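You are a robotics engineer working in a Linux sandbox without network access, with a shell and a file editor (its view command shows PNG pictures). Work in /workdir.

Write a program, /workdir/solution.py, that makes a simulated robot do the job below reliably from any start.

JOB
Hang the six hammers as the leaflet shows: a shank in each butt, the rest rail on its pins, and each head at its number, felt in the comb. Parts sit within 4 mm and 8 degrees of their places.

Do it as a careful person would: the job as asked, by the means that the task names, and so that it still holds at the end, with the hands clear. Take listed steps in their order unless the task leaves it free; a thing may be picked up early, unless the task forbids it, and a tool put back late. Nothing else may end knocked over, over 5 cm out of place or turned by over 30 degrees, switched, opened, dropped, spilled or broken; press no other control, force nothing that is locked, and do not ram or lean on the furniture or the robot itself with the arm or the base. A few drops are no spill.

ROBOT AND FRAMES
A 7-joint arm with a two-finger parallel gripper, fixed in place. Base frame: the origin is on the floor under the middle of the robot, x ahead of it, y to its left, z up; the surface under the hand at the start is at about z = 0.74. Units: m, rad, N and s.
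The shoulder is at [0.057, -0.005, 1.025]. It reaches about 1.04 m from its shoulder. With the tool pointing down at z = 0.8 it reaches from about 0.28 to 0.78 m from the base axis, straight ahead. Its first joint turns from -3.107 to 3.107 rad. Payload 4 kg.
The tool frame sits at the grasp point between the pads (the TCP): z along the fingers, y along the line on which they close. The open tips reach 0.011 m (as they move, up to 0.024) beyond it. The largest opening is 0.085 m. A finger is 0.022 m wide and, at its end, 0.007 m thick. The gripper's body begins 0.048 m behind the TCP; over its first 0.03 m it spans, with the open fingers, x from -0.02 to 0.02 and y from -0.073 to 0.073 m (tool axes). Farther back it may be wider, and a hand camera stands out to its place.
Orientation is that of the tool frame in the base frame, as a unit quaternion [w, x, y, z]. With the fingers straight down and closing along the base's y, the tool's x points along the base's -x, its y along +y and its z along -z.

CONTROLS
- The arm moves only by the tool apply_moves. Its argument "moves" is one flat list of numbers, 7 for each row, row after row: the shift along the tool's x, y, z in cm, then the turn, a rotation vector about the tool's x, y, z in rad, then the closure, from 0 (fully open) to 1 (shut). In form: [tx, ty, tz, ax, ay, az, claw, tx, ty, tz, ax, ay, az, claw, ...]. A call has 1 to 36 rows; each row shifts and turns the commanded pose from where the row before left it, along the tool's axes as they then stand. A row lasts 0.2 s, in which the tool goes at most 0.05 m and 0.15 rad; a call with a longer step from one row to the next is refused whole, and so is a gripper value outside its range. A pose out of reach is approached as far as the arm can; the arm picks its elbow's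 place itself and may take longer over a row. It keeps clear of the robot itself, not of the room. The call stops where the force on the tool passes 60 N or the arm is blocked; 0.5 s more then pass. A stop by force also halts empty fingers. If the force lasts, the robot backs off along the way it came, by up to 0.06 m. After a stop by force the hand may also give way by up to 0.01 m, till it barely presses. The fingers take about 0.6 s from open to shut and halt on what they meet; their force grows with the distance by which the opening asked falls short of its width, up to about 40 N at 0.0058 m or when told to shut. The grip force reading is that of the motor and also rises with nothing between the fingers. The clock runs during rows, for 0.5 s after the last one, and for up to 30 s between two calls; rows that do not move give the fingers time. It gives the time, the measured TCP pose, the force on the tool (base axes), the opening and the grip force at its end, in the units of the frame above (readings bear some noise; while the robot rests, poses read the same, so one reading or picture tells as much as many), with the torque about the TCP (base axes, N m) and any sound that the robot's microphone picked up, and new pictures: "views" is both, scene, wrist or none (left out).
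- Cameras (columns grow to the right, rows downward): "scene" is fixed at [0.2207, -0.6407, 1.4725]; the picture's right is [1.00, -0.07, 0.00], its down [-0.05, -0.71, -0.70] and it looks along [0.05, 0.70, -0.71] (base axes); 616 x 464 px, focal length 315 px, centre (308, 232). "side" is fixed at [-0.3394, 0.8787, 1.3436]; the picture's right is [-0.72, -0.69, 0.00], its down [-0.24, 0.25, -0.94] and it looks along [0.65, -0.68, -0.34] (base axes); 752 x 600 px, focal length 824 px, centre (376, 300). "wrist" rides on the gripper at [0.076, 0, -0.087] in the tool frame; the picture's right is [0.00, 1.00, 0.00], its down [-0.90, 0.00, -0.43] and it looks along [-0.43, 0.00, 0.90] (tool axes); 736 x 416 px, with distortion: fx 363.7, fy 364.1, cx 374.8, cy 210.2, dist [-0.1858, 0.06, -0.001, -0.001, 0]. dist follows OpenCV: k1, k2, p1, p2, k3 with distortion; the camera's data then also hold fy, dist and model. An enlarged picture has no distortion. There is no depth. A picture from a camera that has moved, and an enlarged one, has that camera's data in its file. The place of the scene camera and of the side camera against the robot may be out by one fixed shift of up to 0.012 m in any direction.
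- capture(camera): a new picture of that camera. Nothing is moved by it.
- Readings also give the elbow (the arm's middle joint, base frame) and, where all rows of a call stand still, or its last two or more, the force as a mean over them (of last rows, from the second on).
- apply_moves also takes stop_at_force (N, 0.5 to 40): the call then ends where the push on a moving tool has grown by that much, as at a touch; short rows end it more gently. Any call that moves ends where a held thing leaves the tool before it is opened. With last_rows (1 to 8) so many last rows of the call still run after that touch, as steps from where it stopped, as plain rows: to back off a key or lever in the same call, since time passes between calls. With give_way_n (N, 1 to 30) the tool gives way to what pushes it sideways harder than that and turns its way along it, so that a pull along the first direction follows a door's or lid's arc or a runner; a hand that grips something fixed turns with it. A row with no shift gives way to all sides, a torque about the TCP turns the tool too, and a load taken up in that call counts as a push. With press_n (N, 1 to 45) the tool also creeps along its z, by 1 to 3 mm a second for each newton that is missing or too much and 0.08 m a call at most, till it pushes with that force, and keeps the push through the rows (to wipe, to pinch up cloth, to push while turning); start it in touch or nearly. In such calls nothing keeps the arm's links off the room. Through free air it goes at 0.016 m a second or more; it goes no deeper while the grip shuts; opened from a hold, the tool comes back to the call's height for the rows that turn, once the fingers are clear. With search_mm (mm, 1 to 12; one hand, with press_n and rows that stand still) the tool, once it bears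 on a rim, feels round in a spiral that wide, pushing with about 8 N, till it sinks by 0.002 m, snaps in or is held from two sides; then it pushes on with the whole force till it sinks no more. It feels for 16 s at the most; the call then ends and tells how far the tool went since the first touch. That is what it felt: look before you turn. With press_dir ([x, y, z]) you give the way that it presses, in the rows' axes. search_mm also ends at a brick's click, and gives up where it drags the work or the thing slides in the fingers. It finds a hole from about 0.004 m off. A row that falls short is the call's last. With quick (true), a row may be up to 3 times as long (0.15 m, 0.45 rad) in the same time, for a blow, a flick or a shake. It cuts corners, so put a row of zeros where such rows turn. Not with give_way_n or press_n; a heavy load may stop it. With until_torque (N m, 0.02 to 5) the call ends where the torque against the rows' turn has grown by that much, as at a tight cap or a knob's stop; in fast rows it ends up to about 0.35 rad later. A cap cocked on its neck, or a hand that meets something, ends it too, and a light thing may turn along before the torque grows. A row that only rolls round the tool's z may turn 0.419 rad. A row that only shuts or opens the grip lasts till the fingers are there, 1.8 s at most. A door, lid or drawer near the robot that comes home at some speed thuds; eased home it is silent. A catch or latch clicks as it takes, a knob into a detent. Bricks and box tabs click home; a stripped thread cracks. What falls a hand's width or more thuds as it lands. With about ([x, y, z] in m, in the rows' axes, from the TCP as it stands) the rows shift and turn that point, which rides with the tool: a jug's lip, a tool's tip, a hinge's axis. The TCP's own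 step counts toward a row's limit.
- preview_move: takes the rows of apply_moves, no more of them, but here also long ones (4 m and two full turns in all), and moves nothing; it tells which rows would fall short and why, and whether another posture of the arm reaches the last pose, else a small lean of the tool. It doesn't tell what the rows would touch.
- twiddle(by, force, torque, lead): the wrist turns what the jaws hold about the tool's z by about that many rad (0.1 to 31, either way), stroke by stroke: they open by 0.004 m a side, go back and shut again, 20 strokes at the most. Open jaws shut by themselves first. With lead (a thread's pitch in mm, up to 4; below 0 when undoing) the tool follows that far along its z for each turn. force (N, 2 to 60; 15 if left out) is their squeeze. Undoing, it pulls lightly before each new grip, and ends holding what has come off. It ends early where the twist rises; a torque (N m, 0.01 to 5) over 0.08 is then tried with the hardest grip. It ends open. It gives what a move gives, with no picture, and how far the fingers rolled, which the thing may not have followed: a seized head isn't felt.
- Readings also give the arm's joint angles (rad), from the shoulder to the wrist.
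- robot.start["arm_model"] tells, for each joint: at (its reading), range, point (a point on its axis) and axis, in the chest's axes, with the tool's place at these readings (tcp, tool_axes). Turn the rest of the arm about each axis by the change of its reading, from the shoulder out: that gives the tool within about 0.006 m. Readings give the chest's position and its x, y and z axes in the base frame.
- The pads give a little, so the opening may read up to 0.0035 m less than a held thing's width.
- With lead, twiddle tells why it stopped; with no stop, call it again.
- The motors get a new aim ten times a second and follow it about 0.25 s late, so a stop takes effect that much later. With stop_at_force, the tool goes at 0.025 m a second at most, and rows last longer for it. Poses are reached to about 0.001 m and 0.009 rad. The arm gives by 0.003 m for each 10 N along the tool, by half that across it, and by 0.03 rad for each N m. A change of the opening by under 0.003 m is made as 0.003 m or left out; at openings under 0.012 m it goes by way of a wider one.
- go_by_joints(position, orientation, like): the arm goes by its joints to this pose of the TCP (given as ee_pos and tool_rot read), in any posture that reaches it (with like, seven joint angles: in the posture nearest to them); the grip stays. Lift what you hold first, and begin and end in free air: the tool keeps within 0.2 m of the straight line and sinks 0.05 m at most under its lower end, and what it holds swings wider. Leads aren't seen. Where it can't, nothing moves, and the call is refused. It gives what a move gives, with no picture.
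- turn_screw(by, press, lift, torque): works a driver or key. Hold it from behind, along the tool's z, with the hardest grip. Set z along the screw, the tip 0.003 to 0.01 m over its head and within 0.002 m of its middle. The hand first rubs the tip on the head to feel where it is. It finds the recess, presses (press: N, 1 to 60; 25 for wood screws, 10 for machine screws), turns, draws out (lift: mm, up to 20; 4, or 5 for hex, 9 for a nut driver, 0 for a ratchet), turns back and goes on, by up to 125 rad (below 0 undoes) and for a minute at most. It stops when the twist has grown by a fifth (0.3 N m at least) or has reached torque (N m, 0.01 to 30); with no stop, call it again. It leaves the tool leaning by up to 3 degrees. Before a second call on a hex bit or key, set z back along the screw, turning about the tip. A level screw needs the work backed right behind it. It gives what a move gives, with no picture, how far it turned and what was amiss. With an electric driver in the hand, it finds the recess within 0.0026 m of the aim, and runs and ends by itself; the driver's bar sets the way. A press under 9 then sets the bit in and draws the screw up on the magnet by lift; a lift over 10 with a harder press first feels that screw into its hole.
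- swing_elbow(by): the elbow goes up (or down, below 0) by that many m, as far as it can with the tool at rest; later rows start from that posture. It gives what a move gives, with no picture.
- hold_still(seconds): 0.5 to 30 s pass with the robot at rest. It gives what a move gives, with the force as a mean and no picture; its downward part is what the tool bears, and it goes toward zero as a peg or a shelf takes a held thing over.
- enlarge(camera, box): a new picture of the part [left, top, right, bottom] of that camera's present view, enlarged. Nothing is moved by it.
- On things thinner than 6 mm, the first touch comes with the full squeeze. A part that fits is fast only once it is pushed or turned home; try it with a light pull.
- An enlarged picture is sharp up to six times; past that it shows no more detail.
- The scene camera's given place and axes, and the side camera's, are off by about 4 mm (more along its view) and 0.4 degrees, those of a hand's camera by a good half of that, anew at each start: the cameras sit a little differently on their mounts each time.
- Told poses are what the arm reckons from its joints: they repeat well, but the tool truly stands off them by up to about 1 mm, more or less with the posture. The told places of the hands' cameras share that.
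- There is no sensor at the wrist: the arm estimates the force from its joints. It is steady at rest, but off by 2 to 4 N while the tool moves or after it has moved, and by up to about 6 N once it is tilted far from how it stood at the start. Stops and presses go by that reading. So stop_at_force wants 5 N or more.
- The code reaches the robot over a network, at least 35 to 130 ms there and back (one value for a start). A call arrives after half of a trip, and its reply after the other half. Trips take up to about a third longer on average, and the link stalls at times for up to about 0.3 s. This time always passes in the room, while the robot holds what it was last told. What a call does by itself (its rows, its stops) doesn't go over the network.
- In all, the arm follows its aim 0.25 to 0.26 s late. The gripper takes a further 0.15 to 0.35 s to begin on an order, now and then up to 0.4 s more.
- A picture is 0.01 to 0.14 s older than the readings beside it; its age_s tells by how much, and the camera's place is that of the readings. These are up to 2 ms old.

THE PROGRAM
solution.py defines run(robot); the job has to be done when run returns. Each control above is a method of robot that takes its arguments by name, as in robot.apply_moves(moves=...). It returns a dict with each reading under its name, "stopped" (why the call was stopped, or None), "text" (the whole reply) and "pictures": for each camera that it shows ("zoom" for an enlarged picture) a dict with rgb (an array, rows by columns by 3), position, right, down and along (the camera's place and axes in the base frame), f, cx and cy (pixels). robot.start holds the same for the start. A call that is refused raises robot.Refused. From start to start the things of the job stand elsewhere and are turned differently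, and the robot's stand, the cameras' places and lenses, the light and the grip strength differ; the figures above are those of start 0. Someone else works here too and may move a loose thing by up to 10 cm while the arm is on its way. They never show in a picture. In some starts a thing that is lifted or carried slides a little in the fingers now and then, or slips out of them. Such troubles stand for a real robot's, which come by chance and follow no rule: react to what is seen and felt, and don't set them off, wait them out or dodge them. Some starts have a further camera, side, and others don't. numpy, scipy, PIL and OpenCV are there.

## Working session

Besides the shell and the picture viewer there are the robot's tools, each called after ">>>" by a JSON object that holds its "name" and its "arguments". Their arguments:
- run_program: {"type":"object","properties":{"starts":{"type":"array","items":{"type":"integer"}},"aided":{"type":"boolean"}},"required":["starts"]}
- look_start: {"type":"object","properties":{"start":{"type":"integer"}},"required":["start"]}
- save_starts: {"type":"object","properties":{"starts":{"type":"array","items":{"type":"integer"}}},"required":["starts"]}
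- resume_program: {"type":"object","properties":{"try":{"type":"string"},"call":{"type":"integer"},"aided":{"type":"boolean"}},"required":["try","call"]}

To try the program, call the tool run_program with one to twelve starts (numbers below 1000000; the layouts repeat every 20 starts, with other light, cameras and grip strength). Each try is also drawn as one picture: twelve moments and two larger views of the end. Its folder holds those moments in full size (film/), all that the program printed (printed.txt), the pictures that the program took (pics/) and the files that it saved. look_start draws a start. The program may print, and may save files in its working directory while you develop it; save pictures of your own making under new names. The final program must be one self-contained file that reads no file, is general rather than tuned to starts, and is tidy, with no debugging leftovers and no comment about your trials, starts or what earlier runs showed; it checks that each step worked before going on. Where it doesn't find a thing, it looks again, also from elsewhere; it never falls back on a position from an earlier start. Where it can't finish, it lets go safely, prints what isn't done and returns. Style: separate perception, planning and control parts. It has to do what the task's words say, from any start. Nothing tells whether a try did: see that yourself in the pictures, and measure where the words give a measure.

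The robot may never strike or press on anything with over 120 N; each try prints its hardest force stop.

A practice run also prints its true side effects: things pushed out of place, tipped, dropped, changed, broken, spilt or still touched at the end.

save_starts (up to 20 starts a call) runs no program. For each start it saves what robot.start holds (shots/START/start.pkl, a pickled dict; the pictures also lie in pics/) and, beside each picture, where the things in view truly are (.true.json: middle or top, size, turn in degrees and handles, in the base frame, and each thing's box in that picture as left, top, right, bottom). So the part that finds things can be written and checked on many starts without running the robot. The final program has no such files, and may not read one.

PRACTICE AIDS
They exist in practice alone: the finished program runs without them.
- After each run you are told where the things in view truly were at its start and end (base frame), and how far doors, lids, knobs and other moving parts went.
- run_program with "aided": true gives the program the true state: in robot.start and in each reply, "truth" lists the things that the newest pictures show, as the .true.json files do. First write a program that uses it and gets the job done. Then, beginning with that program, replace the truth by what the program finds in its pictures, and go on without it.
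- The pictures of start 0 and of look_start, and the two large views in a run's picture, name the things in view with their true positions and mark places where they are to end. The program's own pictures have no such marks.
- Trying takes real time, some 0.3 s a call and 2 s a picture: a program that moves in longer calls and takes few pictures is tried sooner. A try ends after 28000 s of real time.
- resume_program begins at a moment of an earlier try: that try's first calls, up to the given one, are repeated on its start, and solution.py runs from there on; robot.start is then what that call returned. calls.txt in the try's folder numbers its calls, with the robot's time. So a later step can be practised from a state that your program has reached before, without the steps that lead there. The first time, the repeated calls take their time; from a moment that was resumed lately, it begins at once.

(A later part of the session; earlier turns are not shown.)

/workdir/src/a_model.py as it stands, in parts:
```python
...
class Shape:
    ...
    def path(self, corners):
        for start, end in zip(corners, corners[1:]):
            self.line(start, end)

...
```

>>> {"name": "run_program", "arguments": {"starts": [903,905,906,907,908,909,910,912,919,917,901,914]}}

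```text
start 903: the program ran to its end; ended at 618 s after 408 calls; force stops 0; side effects: none; picture: runs/042_start903/film.png
truly, at the start (base frame, m): hammer jig middle [0.474, 0.382, 0.828], turned -39.0 degrees; hammer shank middle [0.196, 0.366, 0.802], turned -44.0 degrees; felt hammer head middle [0.314, 0.234, 0.779], turned -46.0 degrees; hammer shank middle [0.229, 0.4, 0.802], turned -44.0 degrees; felt hammer head middle [0.402, 0.141, 0.779], turned -46.0 degrees; hammer shank middle [0.225, 0.338, 0.802], turned -44.0 degrees; felt hammer head middle [0.358, 0.187, 0.779], turned -46.0 degrees; hammer shank middle [0.258, 0.372, 0.802], turned -44.0 degrees; felt hammer head middle [0.291, 0.257, 0.779], turned -46.0 degrees; hammer shank middle [0.253, 0.31, 0.802], turned -44.0 degrees; felt hammer head middle [0.38, 0.164, 0.779], turned -46.0 degrees; hammer shank middle [0.287, 0.345, 0.802], turned -44.0 degrees; felt hammer head middle [0.336, 0.21, 0.779], turned -46.0 degrees; hammer rest rail middle [0.612, 0.127, 0.748], turned 68.0 degrees; head rack middle [0.344, 0.196, 0.761], turned -46.0 degrees; shank stand middle [0.241, 0.355, 0.755], turned -44.0 degrees
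truly, at the end (base frame, m): hammer jig middle [0.474, 0.382, 0.828], turned -39.0 degrees; hammer shank middle [0.459, 0.389, 0.867], turned -69.0 degrees; felt hammer head middle [0.426, 0.449, 0.917], turned -39.0 degrees; hammer shank middle [0.533, 0.327, 0.866], turned -79.0 degrees; felt hammer head middle [0.451, 0.43, 0.917], turned -40.0 degrees; hammer shank middle [0.434, 0.409, 0.867], turned -58.0 degrees; felt hammer head middle [0.477, 0.41, 0.917], turned -39.0 degrees; hammer shank middle [0.508, 0.348, 0.866], turned -67.0 degrees; felt hammer head middle [0.501, 0.389, 0.917], turned -39.0 degrees; hammer shank middle [0.409, 0.429, 0.866], turned -52.0 degrees; felt hammer head middle [0.525, 0.369, 0.917], turned -40.0 degrees; hammer shank middle [0.484, 0.368, 0.866], turned -59.0 degrees; felt hammer head middle [0.55, 0.348, 0.917], turned -39.0 degrees; hammer rest rail middle [0.462, 0.367, 0.866], turned -39.0 degrees; leaflet middle [0.699, 0.512, 0.873], turned -38.0 degrees; head rack middle [0.344, 0.196, 0.761], turned -46.0 degrees

start 905: the program ran to its end; ended at 784 s after 453 calls; force stops 0; side effects: none; picture: runs/042_start905/film.png
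truly, at the start (base frame, m): hammer jig middle [0.783, 0.101, 0.828], turned -114.0 degrees; hammer shank middle [0.567, 0.288, 0.802], turned -128.0 degrees; felt hammer head middle [0.546, 0.079, 0.779], turned -95.0 degrees; hammer shank middle [0.605, 0.259, 0.802], turned -128.0 degrees; felt hammer head middle [0.535, -0.048, 0.779], turned -95.0 degrees; hammer shank middle [0.543, 0.257, 0.802], turned -128.0 degrees; felt hammer head middle [0.541, 0.016, 0.779], turned -95.0 degrees; hammer shank middle [0.58, 0.227, 0.802], turned -128.0 degrees; felt hammer head middle [0.549, 0.111, 0.779], turned -95.0 degrees; hammer shank middle [0.518, 0.225, 0.802], turned -128.0 degrees; felt hammer head middle [0.538, -0.016, 0.779], turned -95.0 degrees; hammer shank middle [0.556, 0.196, 0.802], turned -128.0 degrees; felt hammer head middle [0.543, 0.047, 0.779], turned -95.0 degrees; hammer rest rail middle [0.745, -0.184, 0.748], turned 38.0 degrees; brass wing nut middle [0.745, -0.443, 0.822], turned -90.0 degrees; left pedal middle [0.697, -0.468, 0.779], turned -90.0 degrees
truly, at the end (base frame, m): hammer jig middle [0.783, 0.101, 0.828], turned -114.0 degrees; hammer shank middle [0.759, 0.059, 0.866], turned -154.0 degrees; felt hammer head middle [0.836, 0.164, 0.917], turned -114.0 degrees; hammer shank middle [0.746, 0.03, 0.866], turned -155.0 degrees; felt hammer head middle [0.823, 0.135, 0.917], turned -114.0 degrees; hammer shank middle [0.785, 0.118, 0.866], turned -148.0 degrees; felt hammer head middle [0.81, 0.107, 0.917], turned -114.0 degrees; hammer shank middle [0.772, 0.088, 0.866], turned -145.0 degrees; felt hammer head middle [0.796, 0.077, 0.917], turned -114.0 degrees; hammer shank middle [0.812, 0.175, 0.867], turned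 -140.0 degrees; felt hammer head middle [0.783, 0.048, 0.917], turned -114.0 degrees; hammer shank middle [0.798, 0.146, 0.867], turned -137.0 degrees; felt hammer head middle [0.77, 0.019, 0.917], turned -114.0 degrees; hammer rest rail middle [0.765, 0.108, 0.866], turned -114.0 degrees; leaflet middle [1.036, 0.1, 0.873], turned -90.0 degrees; head rack middle [0.538, 0.032, 0.761], turned -95.0 degrees

start 906: the program ran to its end; ended at 905 s after 478 calls; force stops 0; side effects: none; picture: runs/042_start906/film.png
truly, at the start (base frame, m): hammer jig middle [0.776, 0.105, 0.828], turned 84.0 degrees; hammer shank middle [0.522, 0.332, 0.802], turned -73.0 degrees; felt hammer head middle [0.557, 0.122, 0.779], turned -68.0 degrees; hammer shank middle [0.568, 0.346, 0.802], turned -73.0 degrees; felt hammer head middle [0.605, 0.004, 0.779], turned -68.0 degrees; hammer shank middle [0.534, 0.293, 0.802], turned -73.0 degrees; felt hammer head middle [0.581, 0.063, 0.779], turned -68.0 degrees; hammer shank middle [0.58, 0.307, 0.802], turned -73.0 degrees; felt hammer head middle [0.545, 0.152, 0.779], turned -68.0 degrees; hammer shank middle [0.546, 0.255, 0.802], turned -73.0 degrees; felt hammer head middle [0.593, 0.034, 0.779], turned -68.0 degrees; hammer shank middle [0.592, 0.269, 0.802], turned -73.0 degrees; felt hammer head middle [0.569, 0.093, 0.779], turned -68.0 degrees; hammer rest rail middle [0.744, -0.208, 0.748], turned -118.0 degrees; shank stand middle [0.557, 0.3, 0.755], turned -73.0 degrees; head rack middle [0.571, 0.077, 0.761], turned -68.0 degrees
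truly, at the end (base frame, m): hammer jig middle [0.776, 0.105, 0.828], turned 84.0 degrees; hammer shank middle [0.779, 0.088, 0.866], turned -103.0 degrees; felt hammer head middle [0.747, 0.028, 0.917], turned 84.0 degrees; hammer shank middle [0.788, 0.184, 0.866], turned -83.0 degrees; felt hammer head middle [0.749, 0.059, 0.917], turned 84.0 degrees; hammer shank middle [0.775, 0.056, 0.866], turned -150.0 degrees; felt hammer head middle [0.753, 0.091, 0.917], turned 85.0 degrees; hammer shank middle [0.785, 0.152, 0.866], turned -91.0 degrees; felt hammer head middle [0.756, 0.123, 0.917], turned 84.0 degrees; hammer shank middle [0.773, 0.025, 0.866], turned -112.0 degrees; felt hammer head middle [0.758, 0.155, 0.917], turned 84.0 degrees; hammer shank middle [0.782, 0.12, 0.866], turned -85.0 degrees; felt hammer head middle [0.762, 0.187, 0.917], turned 85.0 degrees; hammer rest rail middle [0.795, 0.103, 0.866], turned 84.0 degrees; leaflet middle [0.99, 0.105, 0.873], turned -91.0 degrees; head rack middle [0.572, 0.075, 0.761], turned -68.0 degrees

start 907: the program ran to its end; ended at 532 s after 355 calls; force stops 0; side effects: none; picture: runs/042_start907/film.png
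truly, at the start (base frame, m): hammer jig middle [0.789, 0.072, 0.828], turned -89.0 degrees; hammer shank middle [0.547, 0.273, 0.802], turned -71.0 degrees; felt hammer head middle [0.571, 0.08, 0.779], turned -82.0 degrees; hammer shank middle [0.592, 0.288, 0.802], turned -71.0 degrees; felt hammer head middle [0.588, -0.047, 0.779], turned -82.0 degrees; hammer shank middle [0.56, 0.235, 0.802], turned -71.0 degrees; felt hammer head middle [0.579, 0.017, 0.779], turned -82.0 degrees; hammer shank middle [0.606, 0.251, 0.802], turned -71.0 degrees; felt hammer head middle [0.566, 0.112, 0.779], turned -82.0 degrees; hammer shank middle [0.574, 0.197, 0.802], turned -71.0 degrees; felt hammer head middle [0.584, -0.015, 0.779], turned -82.0 degrees; hammer shank middle [0.619, 0.213, 0.802], turned -71.0 degrees; felt hammer head middle [0.575, 0.049, 0.779], turned -82.0 degrees; hammer rest rail middle [0.685, -0.19, 0.748], turned -151.0 degrees; shank stand middle [0.583, 0.243, 0.755], turned -71.0 degrees; head rack middle [0.573, 0.032, 0.761], turned -82.0 degrees
truly, at the end (base frame, m): hammer jig middle [0.789, 0.072, 0.828], turned -89.0 degrees; hammer shank middle [0.784, 0.088, 0.866], turned -94.0 degrees; felt hammer head middle [0.809, 0.152, 0.917], turned -89.0 degrees; hammer shank middle [0.786, -0.008, 0.867], turned -99.0 degrees; felt hammer head middle [0.81, 0.12, 0.917], turned -89.0 degrees; hammer shank middle [0.783, 0.12, 0.866], turned -86.0 degrees; felt hammer head middle [0.811, 0.088, 0.917], turned -89.0 degrees; hammer shank middle [0.785, 0.024, 0.866], turned -95.0 degrees; felt hammer head middle [0.813, 0.056, 0.917], turned -89.0 degrees; hammer shank middle [0.782, 0.152, 0.866], turned -78.0 degrees; felt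 hammer head middle [0.811, 0.024, 0.917], turned -89.0 degrees; hammer shank middle [0.786, 0.056, 0.867], turned -87.0 degrees; felt hammer head middle [0.812, -0.008, 0.917], turned -89.0 degrees; hammer rest rail middle [0.77, 0.071, 0.866], turned -89.0 degrees; leaflet middle [0.997, 0.036, 0.873], turned -94.0 degrees; head rack middle [0.574, 0.032, 0.761], turned -82.0 degrees

start 908: the program ran to its end; ended at 528 s after 359 calls; force stops 0; side effects: none; picture: runs/042_start908/film.png
truly, at the start (base frame, m): hammer jig middle [0.745, 0.109, 0.828], turned 81.0 degrees; hammer shank middle [0.505, 0.268, 0.802], turned -87.0 degrees; felt hammer head middle [0.542, 0.084, 0.779], turned -83.0 degrees; hammer shank middle [0.552, 0.27, 0.802], turned -87.0 degrees; felt hammer head middle [0.559, -0.043, 0.779], turned -83.0 degrees; hammer shank middle [0.507, 0.228, 0.802], turned -87.0 degrees; felt hammer head middle [0.55, 0.02, 0.779], turned -83.0 degrees; hammer shank middle [0.555, 0.23, 0.802], turned -87.0 degrees; felt hammer head middle [0.538, 0.115, 0.779], turned -83.0 degrees; hammer shank middle [0.509, 0.188, 0.802], turned -87.0 degrees; felt hammer head middle [0.554, -0.012, 0.779], turned -83.0 degrees; hammer shank middle [0.557, 0.19, 0.802], turned -87.0 degrees; felt hammer head middle [0.546, 0.052, 0.779], turned -83.0 degrees; hammer rest rail middle [0.742, -0.241, 0.748], turned -57.0 degrees; head rack middle [0.544, 0.035, 0.761], turned -83.0 degrees; shank stand middle [0.531, 0.229, 0.755], turned -87.0 degrees
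truly, at the end (base frame, m): hammer jig middle [0.745, 0.109, 0.828], turned 81.0 degrees; hammer shank middle [0.747, 0.093, 0.866], turned -110.0 degrees; felt hammer head middle [0.711, 0.034, 0.917], turned 81.0 degrees; hammer shank middle [0.762, 0.188, 0.866], turned -130.0 degrees; felt hammer head middle [0.715, 0.065, 0.917], turned 81.0 degrees; hammer shank middle [0.741, 0.061, 0.867], turned -113.0 degrees; felt hammer head middle [0.721, 0.097, 0.917], turned 81.0 degrees; hammer shank middle [0.757, 0.156, 0.866], turned -114.0 degrees; felt hammer head middle [0.726, 0.128, 0.917], turned 81.0 degrees; hammer shank middle [0.737, 0.029, 0.866], turned -111.0 degrees; felt hammer head middle [0.731, 0.16, 0.917], turned 81.0 degrees; hammer shank middle [0.752, 0.124, 0.866], turned -97.0 degrees; felt hammer head middle [0.736, 0.192, 0.917], turned 81.0 degrees; hammer rest rail middle [0.764, 0.106, 0.866], turned 81.0 degrees; leaflet middle [0.972, 0.026, 0.873], turned -95.0 degrees; head rack middle [0.544, 0.034, 0.761], turned -83.0 degrees

start 909: the program ran to its end; ended at 552 s after 370 calls; force stops 0; side effects: none; picture: runs/042_start909/film.png
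truly, at the start (base frame, m): hammer jig middle [0.711, 0.035, 0.828], turned 83.0 degrees; hammer shank middle [0.474, 0.155, 0.802], turned -76.0 degrees; felt hammer head middle [0.509, -0.029, 0.779], turned -99.0 degrees; hammer shank middle [0.521, 0.167, 0.802], turned -76.0 degrees; felt hammer head middle [0.488, -0.155, 0.779], turned -99.0 degrees; hammer shank middle [0.484, 0.116, 0.802], turned -76.0 degrees; felt hammer head middle [0.498, -0.092, 0.779], turned -99.0 degrees; hammer shank middle [0.531, 0.128, 0.802], turned -76.0 degrees; felt hammer head middle [0.514, 0.003, 0.779], turned -99.0 degrees; hammer shank middle [0.494, 0.077, 0.802], turned -76.0 degrees; felt hammer head middle [0.493, -0.124, 0.779], turned -99.0 degrees; hammer shank middle [0.541, 0.089, 0.802], turned -76.0 degrees; felt hammer head middle [0.504, -0.061, 0.779], turned -99.0 degrees; hammer rest rail middle [0.698, -0.25, 0.748], turned 48.0 degrees; shank stand middle [0.507, 0.122, 0.755], turned -76.0 degrees; wing nut middle [0.597, 0.426, 0.749], turned -90.0 degrees
truly, at the end (base frame, m): hammer jig middle [0.711, 0.035, 0.828], turned 83.0 degrees; hammer shank middle [0.71, -0.013, 0.866], turned -97.0 degrees; felt hammer head middle [0.68, -0.041, 0.917], turned 83.0 degrees; hammer shank middle [0.721, 0.083, 0.866], turned -86.0 degrees; felt hammer head middle [0.685, -0.01, 0.917], turned 83.0 degrees; hammer shank middle [0.706, -0.044, 0.866], turned -95.0 degrees; felt hammer head middle [0.688, 0.022, 0.917], turned 83.0 degrees; hammer shank middle [0.717, 0.051, 0.866], turned -86.0 degrees; felt hammer head middle [0.69, 0.054, 0.917], turned 83.0 degrees; hammer shank middle [0.714, 0.019, 0.866], turned -84.0 degrees; felt hammer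 head middle [0.695, 0.086, 0.917], turned 83.0 degrees; hammer shank middle [0.725, 0.114, 0.866], turned -77.0 degrees; felt hammer head middle [0.699, 0.118, 0.917], turned 83.0 degrees; hammer rest rail middle [0.73, 0.033, 0.866], turned 83.0 degrees; leaflet middle [0.943, -0.112, 0.873], turned -83.0 degrees; shank stand middle [0.507, 0.122, 0.755], turned -75.0 degrees

start 910: the program ran to its end; ended at 579 s after 367 calls; force stops 0; side effects: none; picture: runs/042_start910/film.png
truly, at the start (base frame, m): hammer jig middle [0.729, 0.008, 0.828], turned 115.0 degrees; hammer shank middle [0.445, 0.172, 0.802], turned -85.0 degrees; felt hammer head middle [0.517, -0.02, 0.779], turned -82.0 degrees; hammer shank middle [0.492, 0.177, 0.802], turned -85.0 degrees; felt hammer head middle [0.534, -0.147, 0.779], turned -82.0 degrees; hammer shank middle [0.448, 0.132, 0.802], turned -85.0 degrees; felt hammer head middle [0.525, -0.083, 0.779], turned -82.0 degrees; hammer shank middle [0.496, 0.137, 0.802], turned -85.0 degrees; felt hammer head middle [0.512, 0.012, 0.779], turned -82.0 degrees; hammer shank middle [0.452, 0.093, 0.802], turned -85.0 degrees; felt hammer head middle [0.53, -0.115, 0.779], turned -82.0 degrees; hammer shank middle [0.5, 0.097, 0.802], turned -85.0 degrees; felt hammer head middle [0.521, -0.052, 0.779], turned -82.0 degrees; hammer rest rail middle [0.652, -0.28, 0.748], turned -160.0 degrees; head rack middle [0.519, -0.068, 0.761], turned -82.0 degrees; shank stand middle [0.472, 0.135, 0.755], turned -85.0 degrees
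truly, at the end (base frame, m): hammer jig middle [0.729, 0.008, 0.828], turned 115.0 degrees; hammer shank middle [0.74, -0.004, 0.866], turned -109.0 degrees; felt hammer head middle [0.742, -0.073, 0.917], turned 115.0 degrees; hammer shank middle [0.699, 0.083, 0.866], turned -100.0 degrees; felt hammer head middle [0.73, -0.044, 0.917], turned 115.0 degrees; hammer shank middle [0.753, -0.033, 0.866], turned -106.0 degrees; felt hammer head middle [0.715, -0.015, 0.917], turned 115.0 degrees; hammer shank middle [0.712, 0.054, 0.867], turned -97.0 degrees; felt hammer head middle [0.701, 0.014, 0.917], turned 115.0 degrees; hammer shank middle [0.766, -0.062, 0.866], turned -105.0 degrees; felt hammer head middle [0.688, 0.042, 0.917], turned 115.0 degrees; hammer shank middle [0.726, 0.025, 0.867], turned -95.0 degrees; felt hammer head middle [0.675, 0.072, 0.917], turned 115.0 degrees; hammer rest rail middle [0.746, 0.016, 0.866], turned 115.0 degrees; leaflet middle [0.977, -0.062, 0.873], turned -89.0 degrees; head rack middle [0.519, -0.069, 0.761], turned -82.0 degrees

start 912: the program ran to its end; ended at 839 s after 448 calls; force stops 0; side effects: none; picture: runs/042_start912/film.png
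truly, at the start (base frame, m): hammer jig middle [0.744, -0.011, 0.828], turned 64.0 degrees; hammer shank middle [0.461, 0.17, 0.802], turned -64.0 degrees; felt hammer head middle [0.54, -0.018, 0.779], turned -102.0 degrees; hammer shank middle [0.504, 0.191, 0.802], turned -64.0 degrees; felt hammer head middle [0.513, -0.143, 0.779], turned -102.0 degrees; hammer shank middle [0.479, 0.134, 0.802], turned -64.0 degrees; felt hammer head middle [0.527, -0.08, 0.779], turned -102.0 degrees; hammer shank middle [0.522, 0.155, 0.802], turned -64.0 degrees; felt hammer head middle [0.547, 0.013, 0.779], turned -102.0 degrees; hammer shank middle [0.497, 0.098, 0.802], turned -64.0 degrees; felt hammer head middle [0.52, -0.112, 0.779], turned -102.0 degrees; hammer shank middle [0.54, 0.119, 0.802], turned -64.0 degrees; felt hammer head middle [0.533, -0.049, 0.779], turned -102.0 degrees; hammer rest rail middle [0.709, -0.282, 0.748], turned 159.0 degrees; head rack middle [0.526, -0.064, 0.761], turned -102.0 degrees; shank stand middle [0.501, 0.144, 0.755], turned -64.0 degrees
truly, at the end (base frame, m): hammer jig middle [0.744, -0.011, 0.828], turned 64.0 degrees; hammer shank middle [0.714, -0.085, 0.866], turned -118.0 degrees; felt hammer head middle [0.69, -0.073, 0.917], turned 64.0 degrees; hammer shank middle [0.756, 0.001, 0.867], turned -86.0 degrees; felt hammer head middle [0.705, -0.046, 0.917], turned 64.0 degrees; hammer shank middle [0.728, -0.057, 0.867], turned -86.0 degrees; felt hammer head middle [0.719, -0.016, 0.917], turned 64.0 degrees; hammer shank middle [0.769, 0.03, 0.866], turned -60.0 degrees; felt hammer head middle [0.731, 0.013, 0.917], turned 64.0 degrees; hammer shank middle [0.742, -0.028, 0.866], turned -76.0 degrees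; felt hammer head middle [0.745, 0.042, 0.917], turned 64.0 degrees; hammer shank middle [0.784, 0.059, 0.866], turned -71.0 degrees; felt hammer head middle [0.76, 0.07, 0.917], turned 64.0 degrees; hammer rest rail middle [0.762, -0.02, 0.866], turned 64.0 degrees; leaflet middle [0.986, 0.0, 0.873], turned -90.0 degrees; head rack middle [0.526, -0.064, 0.761], turned -102.0 degrees

start 919: the program ran to its end; ended at 555 s after 357 calls; force stops 0; side effects: none; picture: runs/042_start919/film.png
truly, at the start (base frame, m): hammer jig middle [0.727, -0.014, 0.828], turned 89.0 degrees; hammer shank middle [0.542, 0.192, 0.802], turned -100.0 degrees; felt hammer head middle [0.579, -0.104, 0.779], turned -96.0 degrees; hammer shank middle [0.589, 0.184, 0.802], turned -100.0 degrees; felt hammer head middle [0.565, -0.231, 0.779], turned -96.0 degrees; hammer shank middle [0.535, 0.153, 0.802], turned -100.0 degrees; felt hammer head middle [0.572, -0.168, 0.779], turned -96.0 degrees; hammer shank middle [0.582, 0.145, 0.802], turned -100.0 degrees; felt hammer head middle [0.583, -0.072, 0.779], turned -96.0 degrees; hammer shank middle [0.528, 0.113, 0.802], turned -100.0 degrees; felt hammer head middle [0.569, -0.2, 0.779], turned -96.0 degrees; hammer shank middle [0.575, 0.105, 0.802], turned -100.0 degrees; felt hammer head middle [0.576, -0.136, 0.779], turned -96.0 degrees; hammer rest rail middle [0.725, -0.307, 0.748], turned -176.0 degrees; shank stand middle [0.559, 0.149, 0.755], turned -100.0 degrees; wing nut middle [0.647, 0.426, 0.749], turned -90.0 degrees
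truly, at the end (base frame, m): hammer jig middle [0.727, -0.014, 0.828], turned 89.0 degrees; hammer shank middle [0.731, -0.03, 0.866], turned -125.0 degrees; felt hammer head middle [0.703, -0.093, 0.917], turned 89.0 degrees; hammer shank middle [0.733, 0.066, 0.867], turned -112.0 degrees; felt hammer head middle [0.703, -0.062, 0.917], turned 89.0 degrees; hammer shank middle [0.73, -0.062, 0.866], turned -123.0 degrees; felt hammer head middle [0.705, -0.03, 0.917], turned 89.0 degrees; hammer shank middle [0.732, 0.034, 0.866], turned -111.0 degrees; felt hammer head middle [0.705, 0.002, 0.917], turned 89.0 degrees; hammer shank middle [0.73, -0.094, 0.866], turned -122.0 degrees; felt hammer head middle [0.706, 0.035, 0.917], turned 89.0 degrees; hammer shank middle [0.732, 0.002, 0.866], turned -111.0 degrees; felt hammer head middle [0.706, 0.067, 0.917], turned 89.0 degrees; hammer rest rail middle [0.746, -0.014, 0.866], turned 89.0 degrees; leaflet middle [0.971, -0.011, 0.873], turned -89.0 degrees; head rack middle [0.57, -0.148, 0.761], turned -96.0 degrees

start 917: the program ran to its end; ended at 1116 s after 577 calls; force stops 0; side effects: none; picture: runs/042_start917/film.png
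truly, at the start (base frame, m): hammer jig middle [0.741, -0.114, 0.828], turned -84.0 degrees; hammer shank middle [0.6, 0.149, 0.802], turned -84.0 degrees; felt hammer head middle [0.558, -0.142, 0.779], turned -87.0 degrees; hammer shank middle [0.647, 0.154, 0.802], turned -84.0 degrees; felt hammer head middle [0.564, -0.27, 0.779], turned -87.0 degrees; hammer shank middle [0.604, 0.11, 0.802], turned -84.0 degrees; felt hammer head middle [0.561, -0.206, 0.779], turned -87.0 degrees; hammer shank middle [0.651, 0.114, 0.802], turned -84.0 degrees; felt hammer head middle [0.557, -0.11, 0.779], turned -87.0 degrees; hammer shank middle [0.608, 0.07, 0.802], turned -84.0 degrees; felt hammer head middle [0.563, -0.238, 0.779], turned -87.0 degrees; hammer shank middle [0.655, 0.075, 0.802], turned -84.0 degrees; felt hammer head middle [0.56, -0.174, 0.779], turned -87.0 degrees; hammer rest rail middle [0.747, -0.386, 0.748], turned 19.0 degrees; shank stand middle [0.627, 0.112, 0.755], turned -84.0 degrees; wing nut middle [0.647, 0.376, 0.749], turned -90.0 degrees
truly, at the end (base frame, m): hammer jig middle [0.741, -0.114, 0.828], turned -84.0 degrees; hammer shank middle [0.734, -0.099, 0.866], turned -107.0 degrees; felt hammer head middle [0.754, -0.032, 0.917], turned -84.0 degrees; hammer shank middle [0.744, -0.194, 0.866], turned -114.0 degrees; felt hammer head middle [0.756, -0.064, 0.917], turned -84.0 degrees; hammer shank middle [0.73, -0.067, 0.866], turned -99.0 degrees; felt hammer head middle [0.76, -0.096, 0.917], turned -83.0 degrees; hammer shank middle [0.741, -0.163, 0.866], turned -107.0 degrees; felt hammer head middle [0.765, -0.128, 0.917], turned -84.0 degrees; hammer shank middle [0.727, -0.035, 0.866], turned -95.0 degrees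; felt hammer head middle [0.767, -0.16, 0.917], turned -84.0 degrees; hammer shank middle [0.738, -0.131, 0.866], turned -102.0 degrees; felt hammer head middle [0.771, -0.192, 0.917], turned -84.0 degrees; hammer rest rail middle [0.721, -0.116, 0.866], turned -84.0 degrees; head rack middle [0.556, -0.189, 0.761], turned -87.0 degrees; leaflet middle [1.022, -0.149, 0.873], turned -92.0 degrees

start 901: the program ran to its end; ended at 728 s after 438 calls; force stops 0; side effects: none; picture: runs/042_start901/film.png
truly, at the start (base frame, m): hammer jig middle [0.72, 0.107, 0.828], turned -77.0 degrees; hammer shank middle [0.503, 0.344, 0.802], turned -92.0 degrees; felt hammer head middle [0.524, 0.096, 0.779], turned -111.0 degrees; hammer shank middle [0.551, 0.343, 0.802], turned -92.0 degrees; felt hammer head middle [0.477, -0.023, 0.779], turned -111.0 degrees; hammer shank middle [0.502, 0.304, 0.802], turned -92.0 degrees; felt hammer head middle [0.501, 0.036, 0.779], turned -111.0 degrees; hammer shank middle [0.55, 0.303, 0.802], turned -92.0 degrees; felt hammer head middle [0.535, 0.126, 0.779], turned -111.0 degrees; hammer shank middle [0.5, 0.264, 0.802], turned -92.0 degrees; felt hammer head middle [0.489, 0.007, 0.779], turned -111.0 degrees; hammer shank middle [0.548, 0.263, 0.802], turned -92.0 degrees; felt hammer head middle [0.512, 0.066, 0.779], turned -111.0 degrees; hammer rest rail middle [0.603, -0.134, 0.748], turned 19.0 degrees; head rack middle [0.503, 0.053, 0.761], turned -111.0 degrees; shank stand middle [0.526, 0.303, 0.755], turned -92.0 degrees
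truly, at the end (base frame, m): hammer jig middle [0.72, 0.107, 0.828], turned -77.0 degrees; hammer shank middle [0.718, 0.09, 0.866], turned -122.0 degrees; felt hammer head middle [0.722, 0.189, 0.917], turned -77.0 degrees; hammer shank middle [0.733, 0.028, 0.866], turned -124.0 degrees; felt hammer head middle [0.73, 0.159, 0.917], turned -77.0 degrees; hammer shank middle [0.704, 0.153, 0.866], turned -114.0 degrees; felt hammer head middle [0.738, 0.127, 0.917], turned -77.0 degrees; hammer shank middle [0.726, 0.059, 0.866], turned -118.0 degrees; felt hammer head middle [0.744, 0.096, 0.917], turned -77.0 degrees; hammer shank middle [0.696, 0.184, 0.867], turned -107.0 degrees; felt hammer head middle [0.751, 0.065, 0.917], turned -77.0 degrees; hammer shank middle [0.712, 0.121, 0.866], turned -134.0 degrees; felt hammer head middle [0.759, 0.034, 0.917], turned -78.0 degrees; hammer rest rail middle [0.701, 0.103, 0.866], turned -77.0 degrees; leaflet middle [0.959, 0.054, 0.873], turned -92.0 degrees; head rack middle [0.503, 0.052, 0.761], turned -111.0 degrees

start 914: the program ran to its end; ended at 601 s after 374 calls; force stops 0; side effects: none; picture: runs/042_start914/film.png
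truly, at the start (base frame, m): hammer jig middle [0.722, 0.047, 0.828], turned 76.0 degrees; hammer shank middle [0.496, 0.27, 0.802], turned -96.0 degrees; felt hammer head middle [0.486, 0.066, 0.779], turned -82.0 degrees; hammer shank middle [0.543, 0.265, 0.802], turned -96.0 degrees; felt hammer head middle [0.504, -0.06, 0.779], turned -82.0 degrees; hammer shank middle [0.492, 0.23, 0.802], turned -96.0 degrees; felt hammer head middle [0.495, 0.003, 0.779], turned -82.0 degrees; hammer shank middle [0.539, 0.225, 0.802], turned -96.0 degrees; felt hammer head middle [0.481, 0.098, 0.779], turned -82.0 degrees; hammer shank middle [0.488, 0.19, 0.802], turned -96.0 degrees; felt hammer head middle [0.499, -0.029, 0.779], turned -82.0 degrees; hammer shank middle [0.535, 0.186, 0.802], turned -96.0 degrees; felt hammer head middle [0.49, 0.035, 0.779], turned -82.0 degrees; hammer rest rail middle [0.641, -0.226, 0.748], turned 14.0 degrees; head rack middle [0.488, 0.018, 0.761], turned -82.0 degrees; shank stand middle [0.516, 0.228, 0.755], turned -96.0 degrees
truly, at the end (base frame, m): hammer jig middle [0.722, 0.047, 0.828], turned 76.0 degrees; hammer shank middle [0.723, 0.03, 0.866], turned -124.0 degrees; felt hammer head middle [0.682, -0.025, 0.917], turned 76.0 degrees; hammer shank middle [0.747, 0.123, 0.867], turned -114.0 degrees; felt hammer head middle [0.689, 0.005, 0.917], turned 76.0 degrees; hammer shank middle [0.715, -0.001, 0.866], turned -123.0 degrees; felt hammer head middle [0.698, 0.037, 0.917], turned 76.0 degrees; hammer shank middle [0.739, 0.092, 0.866], turned -115.0 degrees; felt hammer head middle [0.705, 0.067, 0.917], turned 76.0 degrees; hammer shank middle [0.707, -0.032, 0.866], turned -122.0 degrees; felt hammer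 head middle [0.713, 0.098, 0.917], turned 75.0 degrees; hammer shank middle [0.731, 0.061, 0.866], turned -114.0 degrees; felt hammer head middle [0.721, 0.129, 0.917], turned 76.0 degrees; hammer rest rail middle [0.741, 0.042, 0.866], turned 76.0 degrees; leaflet middle [0.952, 0.045, 0.873], turned -87.0 degrees; head rack middle [0.488, 0.019, 0.761], turned -82.0 degrees
```

```bash
cd /workdir; for d in runs/042_*; do echo "== $d: printed: $(cat $d/printed.txt | head -3)"; done; ls runs/042_start917; head -5 runs/042_start917/calls.txt; for d in runs/040_* runs/042_*; do echo "$d thud: $(grep -ci thud $d/calls.txt) left: $(grep -ciE 'left the|leaves|slip' $d/calls.txt)"; done; cat dev/pm.py
```

```text
== runs/042_start901: printed: 
== runs/042_start903: printed: 
== runs/042_start905: printed: 
== runs/042_start906: printed: 
== runs/042_start907: printed: 
== runs/042_start908: printed: 
== runs/042_start909: printed: 
== runs/042_start910: printed: 
== runs/042_start912: printed: 
== runs/042_start914: printed: 
== runs/042_start917: printed: 
== runs/042_start919: printed: 
calls.txt
film
film.png
pics
printed.txt
solution.py
1 1.3 s apply_moves
2 1.6 s enlarge
3 3.6 s apply_moves
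4 3.7 s capture
5 5.8 s enlarge
runs/040_start800 thud: 0 left: 0
runs/040_start801 thud: 0 left: 0
runs/040_start802 thud: 0 left: 0
runs/040_start804 thud: 0 left: 0
runs/040_start811 thud: 0 left: 0
runs/040_start813 thud: 0 left: 0
runs/040_start814 thud: 0 left: 0
runs/040_start815 thud: 0 left: 0
runs/040_start816 thud: 0 left: 0
runs/040_start817 thud: 0 left: 0
runs/040_start818 thud: 0 left: 0
runs/040_start819 thud: 0 left: 0
runs/042_start901 thud: 0 left: 0
runs/042_start903 thud: 0 left: 0
runs/042_start905 thud: 0 left: 0
runs/042_start906 thud: 0 left: 0
runs/042_start907 thud: 0 left: 0
runs/042_start908 thud: 0 left: 0
runs/042_start909 thud: 0 left: 0
runs/042_start910 thud: 0 left: 0
runs/042_start912 thud: 0 left: 0
runs/042_start914 thud: 0 left: 0
runs/042_start917 thud: 0 left: 0
runs/042_start919 thud: 0 left: 0
import sys,cv2,numpy as np,glob
# pm.py run cols width n n n
run=sorted(glob.glob('/workdir/runs/'+sys.argv[1]))[-1]; cols=int(sys.argv[2]); w=int(sys.argv[3]); ims=[]
for n in sys.argv[4:]:
    f=glob.glob('%s/pics/%03d_*.png'%(run,int(n)))[0]; im=cv2.imread(f)
    if im.shape[1]==736: im=im[::-1,::-1]
    im=cv2.resize(im,(w,int(w*416/736)),interpolation=cv2.INTER_AREA); cv2.putText(im,n,(3,16),0,.6,(0,255,255),2); ims.append(im)
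while len(ims)%cols: ims.append(ims[0]*0)
cv2.imwrite('/tmp/a.png',np.vstack([np.hstack(ims[i:i+cols]) for i in range(0,len(ims),cols)]))
```

View /workdir/runs/042_start917/film.png

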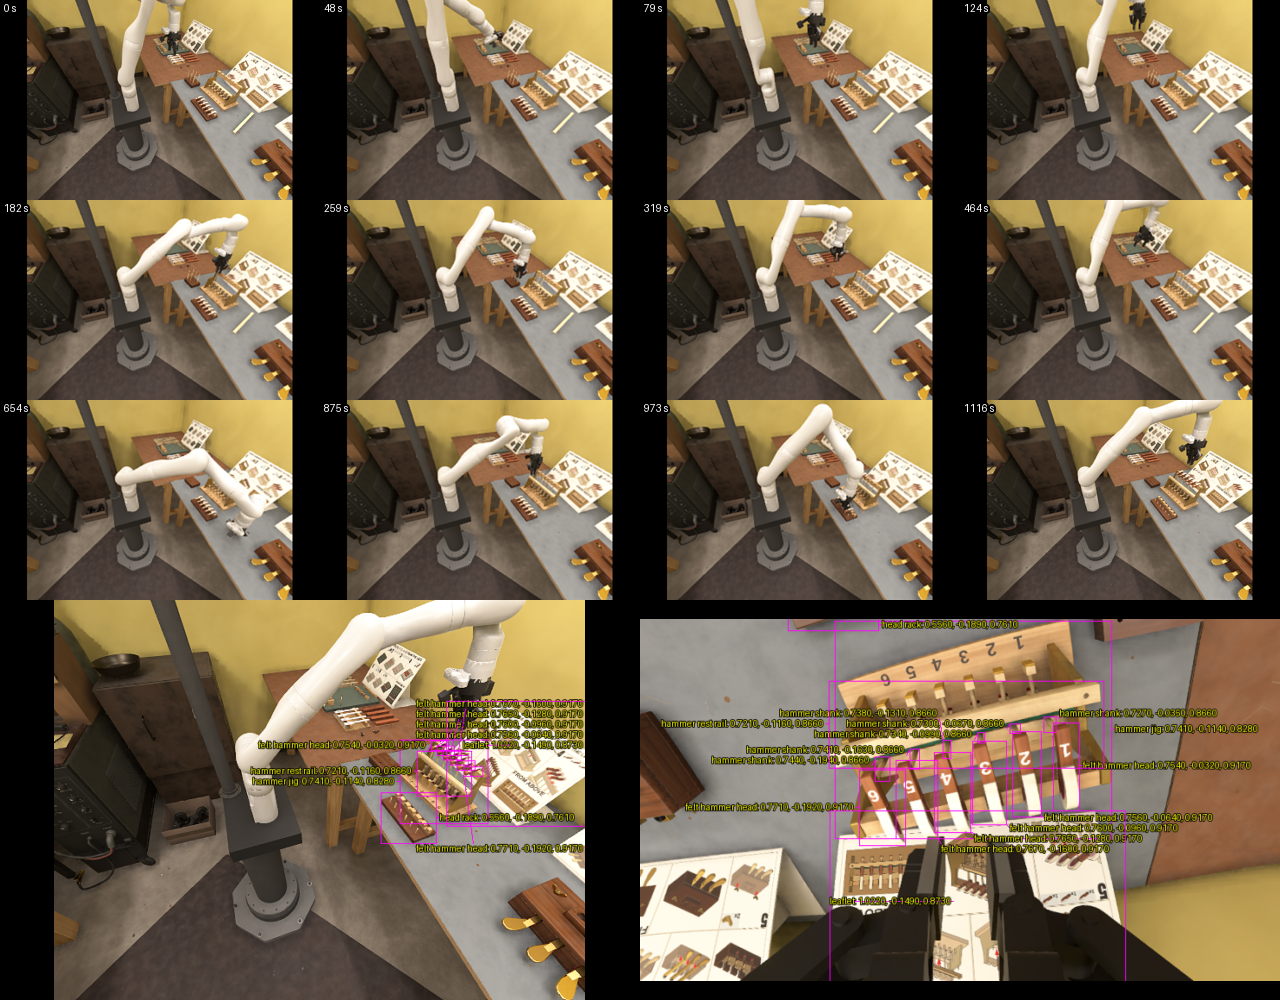

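```bash
cd /workdir; cat > dev/sheet.py <<'E'
import sys,cv2,numpy as np,glob,os
run=sys.argv[1]; out=sys.argv[2]; a,b=int(sys.argv[3]),int(sys.argv[4]); w=int(sys.argv[5]); cols=int(sys.argv[6]); ims=[]
for f in sorted(glob.glob('/workdir/runs/%s/pics/*.png'%run)):
    n=int(os.path.basename(f)[:3])
    if not a<=n<=b: continue
    im=cv2.imread(f)
    if im.shape[1]!=736: continue
    im=cv2.resize(im[::-1,::-1],(w,int(w*416/736)),interpolation=cv2.INTER_AREA); cv2.putText(im,str(n),(2,13),0,.45,(0,255,255),2); ims.append(im)
while len(ims)%cols: ims.append(ims[0]*0)
cv2.imwrite(out,np.vstack([np.hstack(ims[i:i+cols]) for i in range(0,len(ims),cols)]))
E
for s in 901 903 905 906 907 908 909 910 912 914 917 919; do echo $s $(ls runs/042_start$s/pics/*.png | wc -l); done; python dev/sheet.py 042_start917 /tmp/s917.png 0 999 128 14
```

```text
901 168
903 155
905 182
906 178
907 142
908 148
909 146
910 140
912 169
914 146
917 222
919 144
```

View /tmp/s917.png

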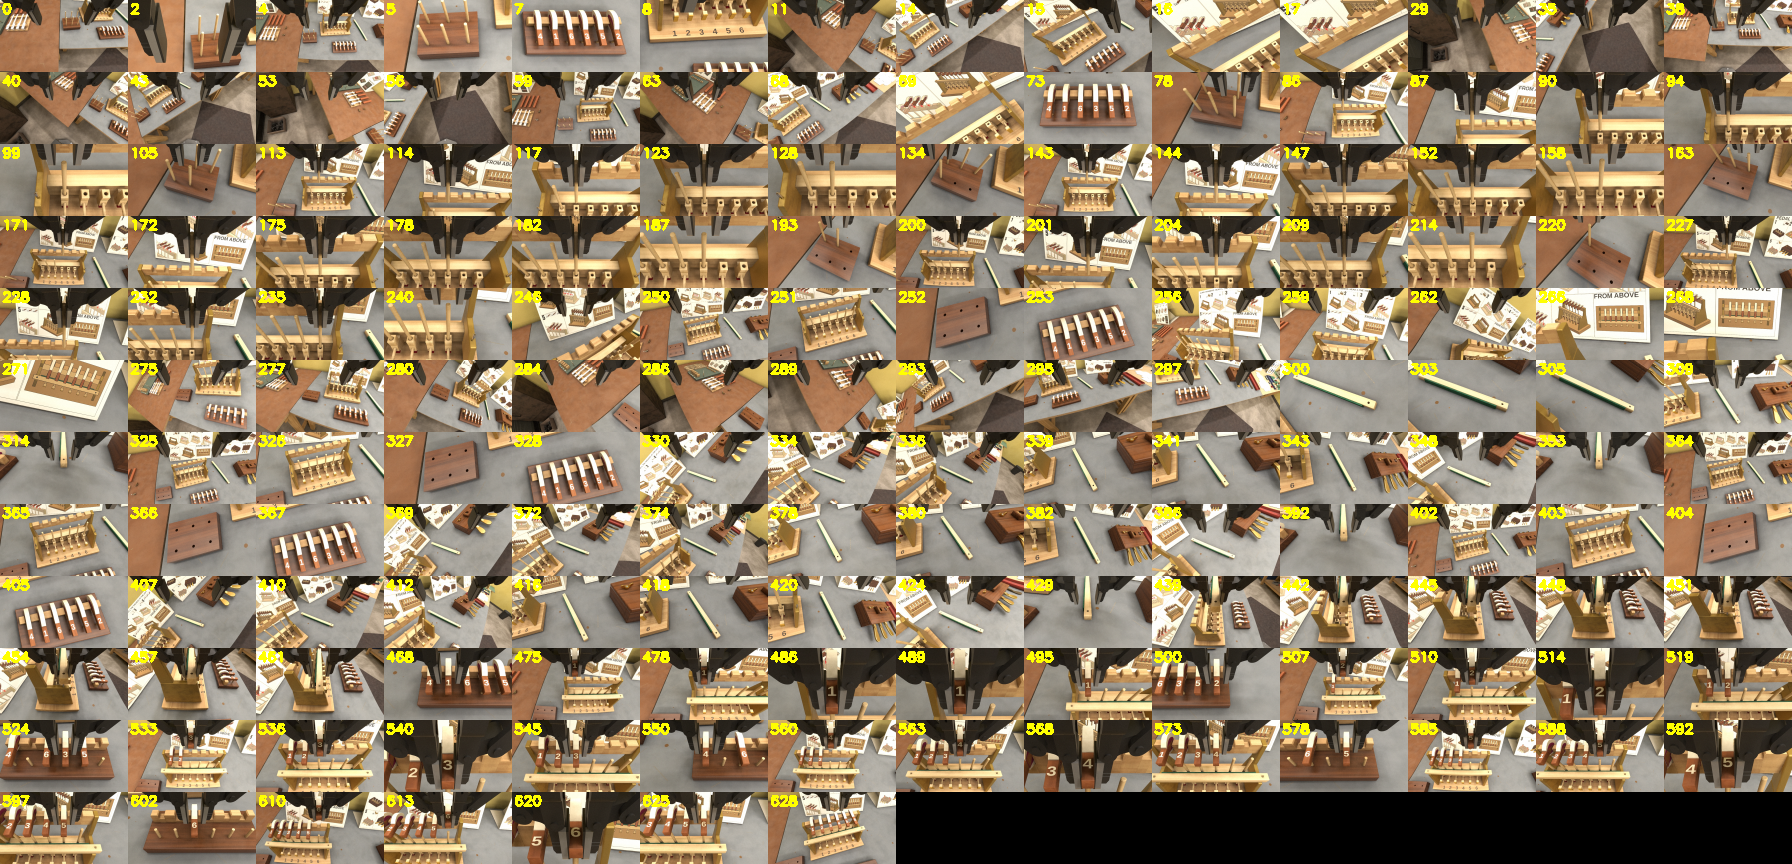

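```bash
cd /workdir; awk '$1>=275 && $1<=400 {printf "%s:%s:%s ", $1,$2,substr($4,1,3)}' runs/042_start917/calls.txt; echo; python dev/pm.py 042_start917 4 460 14 68 69 309 314 325 339 348 353 378 386 392 416 424 429 439; cat dev/mkres.py; cat src/z_debug.py | head -120
```

```text
275:562.5:app 276:564.4:app 277:565.4:app 278:567.0:app 279:568.5:app 280:569.7:app 281:571.6:app 282:573.3:app 283:576.2:app 284:576.3:cap 285:576.3:enl 286:577.1:enl 287:577.2:enl 288:581.0:app 289:581.1:cap 290:588.9:app 291:591.8:app 292:591.9:cap 293:593.8:app 294:593.8:cap 295:611.6:app 296:613.5:app 297:613.6:enl 298:615.2:app 299:615.4:enl 300:617.2:app 301:617.3:enl 302:621.2:app 303:628.9:app 304:630.9:app 305:631.0:cap 306:632.1:app 307:640.1:app 308:641.4:app 309:649.0:app 310:649.0:cap 311:650.2:app 312:652.2:app 313:653.1:app 314:654.5:app 315:655.9:app 316:657.0:app 317:658.9:app 318:660.8:app 319:663.6:app 320:663.6:cap 321:663.7:enl 322:664.1:enl 323:664.2:enl 324:668.4:app 325:668.4:cap 326:676.9:app 327:679.9:app 328:679.9:cap 329:681.8:app 330:681.8:cap 331:699.7:app 332:701.6:app 333:701.7:enl 334:703.3:app 335:703.4:enl 336:705.2:app 337:705.3:enl 338:709.1:app 339:716.8:app 340:718.9:app 341:719.0:cap 342:720.1:app 343:727.8:app 344:729.2:app 345:736.8:app 346:736.8:cap 347:737.8:app 348:739.9:app 349:740.9:app 350:742.4:app 351:743.6:app 352:744.7:app 353:746.5:app 354:748.0:app 355:750.8:app 356:750.8:cap 357:750.9:enl 358:751.3:enl 359:751.4:enl 360:755.0:app 361:755.1:cap 362:763.3:app 363:766.2:app 364:766.3:cap 365:768.1:app 366:768.1:cap 367:788.2:app 368:790.4:app 369:790.4:enl 370:792.3:app 371:792.4:enl 372:794.4:app 373:794.4:enl 374:798.4:app 375:806.2:app 376:808.1:app 377:808.2:cap 378:809.3:app 379:817.5:app 380:818.8:app 381:826.4:app 382:826.5:cap 383:827.5:app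 384:829.4:app 385:830.4:app 386:831.7:app 387:833.5:app 388:837.0:app 389:844.8:app 390:847.0:app 391:847.1:cap 392:847.3:enl 393:850.3:app 394:850.3:cap 395:850.5:enl 396:854.7:app 397:854.8:cap 398:854.9:enl 399:857.9:app 400:858.0:cap 
# mkres.py RUN PIC experiment.py
import sys,glob,pickle,re
d=glob.glob('/workdir/runs/'+sys.argv[1])[-1]; n=int(sys.argv[2]); v=pickle.load(open('%s/v%03d.pkl'%(d,n),'rb')); del v['pic']
src=''.join(open(f).read() for f in sorted(glob.glob('/workdir/src/[a-z]_*.py')))
open('/workdir/solution.py','w').write(src+'\nSTATE=pickle.loads(%r)\n'%pickle.dumps(v)+open('/workdir/dev/x_resume.py').read()+open(sys.argv[3]).read())
print(d, re.search(r'^PIC %d .*'%n,open(d+'/log.txt').read(),re.M).group(0))

# ---------------- development only
import pickle, traceback, os
np.set_printoptions(precision=1, suppress=True, linewidth=200)
class D: log=open('log.txt','w'); n=0; view=None; fits=[]; job=None; t=0; calls=0
def L(*a): print(*a,file=D.log,flush=True)
def flush():
    if D.view is None: return
    v=D.view; im=np.ascontiguousarray(v.rgb[...,::-1])
    for k,px in enumerate(D.fits):
        for u in px: cv2.circle(im,tuple(int(round(c*16)) for c in u),14,[(255,0,255),(0,255,0),(255,255,0),(0,0,255)][k%4],-1,cv2.LINE_AA,4)
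    cv2.imwrite('o%03d.jpg'%D.n,im[::-1,::-1],[1,88]); D.view=None; D.fits=[]
_look=Arm.look; _vi=View.__init__
def vi(s,p,*a,**k): _vi(s,p,*a,**k); s.rgb=p['rgb']; s.pic=p
View.__init__=vi
def look(s,*a,**k):
    flush(); v=_look(s,*a,**k); D.n+=1; D.view=v; b=D.job.bench
    L('PIC',D.n,'f=%d'%v.focal[0],'t=%.0f'%D.t,'call',D.calls)
    pic=dict(v.pic); pic['rgb']=cv2.imencode('.png',v.rgb)[1]
    pickle.dump(dict(pic=pic,camera=v.camera,tool=s.pose,opening=s.opening,table=b.table,things=[(t.name,t.pose,t.carrier.name if t.carrier else None,t in b.missing) for t in b.everything]),open('v%03d.pkl'%D.n,'wb'))
    pickle.dump(D.truth,open('t%03d.pkl'%D.n,'wb'))
    return v
Arm.look=look
_la=Arm.look_from_aside
def la(s,*a):
    v=_la(s,*a); p=dict(v.pic); p['rgb']=cv2.imencode('.png',p['rgb'])[1]; pickle.dump(p,open('s%03d.pkl'%D.n,'wb')); return v
Arm.look_from_aside=la
_fit=fit; D.quiet=0
def note(things,w,q,views,scenery,axes,tag='fit'):
    t=things[0]; a=t.pose if axes is None else axes; d=inverse(a)@w@inverse(t.pose)@a
    L('   %s %-6s q=%.2f'%(tag,t.name.rjust(6)[-6:] if t.name[:5]!='shank' or 'stand' in t.name else 'shank ',q),d[:3,3],np.degrees(rotvec_of(d)),len(views) if views[0].slack==0 else 'aside')
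    if q>.25 and D.view in views: D.fits.append(Outline([x.at(w@inverse(t.pose)@x.pose) for x in things],D.view,[x for x in scenery if x not in things]).pixels)
def fit(things,views,scenery,doubt,axes=None,*a,**k):
    w,q=_fit(things,views,scenery,doubt,axes,*a,**k)
    if not D.quiet: note(things,w,q,views,scenery,axes)
    return w,q
_mh=Bench.measure_hold
def mh(s,part,views):
    D.quiet=1; old=part.at(part.pose); _mh(s,part,views); q=_fit([part],views,s.besides(part),(.01,.01,.01,1e-4,1e-4,1e-4),None,.15)[1]; D.quiet=0; note([old],part.pose,q,views,s.besides(part),None,'hold'); true_est(part); return q
Bench.measure_hold=mh
def true_est(p):
    c=mapped(p.pose,{'s':(0,0,52.5),'h':(0,26.5,0),'t':(0,2,0)}[p.name[0]]); key={'s':'hammer shank','h':'felt hammer head','t':'hammer rest rail'}[p.name[0]]
    T=[t for t in D.truth if t['name']==key]
    if T:
        t=min(T,key=lambda t:length(1000*np.array(t['centre'])-c)); L('   TRUE-est',(1000*np.array(t['centre'])-c)@p.pose[:3,:3],'tilt',t['tilt'],'est %.1f'%np.degrees(angle_between(p.pose[:3,2],Z)))
def traced(cls,name):
    f=getattr(cls,name)
    def g(s,*a,**k):
        L('==',name,*[x if isinstance(x,(int,float,str)) else getattr(x,'name','') for x in a])
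        try: return f(s,*a,**k)
        except Setback as e:
            if not hasattr(e,'told'): e.told=1; L('!! SETBACK',e); print('t=%.0f pic %d call %d setback: %s'%(D.t,D.n,D.calls,e))
            raise
    setattr(cls,name,g)
for _c in(Handler,Job):
  for _n in list(vars(_c)):
    if _n.startswith(('fetch','place','find','shift','let_go','read','search','lay','put','inspect','check_')): traced(_c,_n)
D.truth=[]
_fl=Bench.fit_loose
def fl(s,part,guess,views,colours):
    D.quiet=1; w,q=_fl(s,part,guess,views,colours); D.quiet=0; 
    if q>.36: note([part.at(guess)],w,q,views,s.besides(part),None,'loose'); L('     colour %.2f at'%colours.score_at(w),(w@part.shape.spine)[:3,3],'tilt %.0f'%np.degrees(angle_between(w[:3,2],Z)))
    return w,q
Bench.fit_loose=fl
_pd=Bench.pin_down
def pd(s,part,views):
    r=_pd(s,part,views); L('   PINNED',r); true_est(part); return r
Bench.pin_down=pd
_ji=Job.__init__
def ji(s,r): D.job=s; _ji(s,r)
Job.__init__=ji
class Spy:
    def __init__(s,r): s.r=r; s.start=r.start; s.Refused=r.Refused
    def __getattr__(s,n):
        f=getattr(s.r,n)
        def g(**k):
            out=f(**k); D.calls+=1; D.t=out.get('time_s',D.t)
            if out.get('truth') and n in('capture','enlarge'):
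                D.truth=out['truth']+[t for t in D.truth if k['camera']=='scene' and t not in out['truth']]
            if 'ee_pos' in out and n not in('capture','enlarge'):
                a=D.job.arm; q=out['tool_rot']; p=pose(1000*np.array(out['ee_pos']),Rotation.from_quat([*q[1:],q[0]]).as_rotvec()); ex=''
                if a.held is not None:
                    h=inverse(D.job.bench.jig.pose)@p@a.held.local; ex='held@jig %s %s'%(h[:3,3],np.degrees(rotvec_of(h)))
                snd={x:y for x,y in out.items() if 'sound' in x and y}
                L('  mv' if n=='apply_moves' else '  '+n,len(k.get('moves',()))//7,'g' if 'stop_at_force' in k else ' ',p[:3,3],'F',np.array(out['ft_force']),'op %.1f'%(out['opening']*1e3),'S%.0f e%.1f q %s'%(stretch(p),elbow_swing(p,1000*np.array(out['elbow'])),' '.join('%.2f'%x for x in out['joint angles'])),ex,(out['stopped'] or '')[:40],snd or '')
            return out
        return g
_run=run
def run(robot):
    try: _run(Spy(robot))
    except Exception: print(traceback.format_exc()[-500:]); L(traceback.format_exc())
    flush(); print('end t=%.0f pics %d calls %d'%(D.t,D.n,D.calls))

DROPS=[]
def arm_drops(robot):
    rnd=np.random.default_rng(int(robot.start['pictures']['scene']['rgb'].sum())%100000)
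    D.drops={('the rail' if k=='rail' else '%s %d'%(k,rnd.integers(1,7))):rnd.uniform(0,1) for k in DROPS}
    print('drops',{k:round(v,2) for k,v in D.drops.items()})
_fo=Arm.follow
def fo(s,poses,guard=None):
    if s.held is not None and s.held.name in D.drops and guard is None and len(poses)>4:
        k=int(D.drops.pop(s.held.name)*len(poses))
        _fo(s,poses[:k],None); L('DROP',s.held.name,s.held.spine[:3,3]); s.open(s.opening+10); s._send([(0,)*6]*4); s.close()
    return _fo(s,poses,guard)
Arm.follow=fo
_run2=run
def run(robot): arm_drops(robot); _run2(robot)
```

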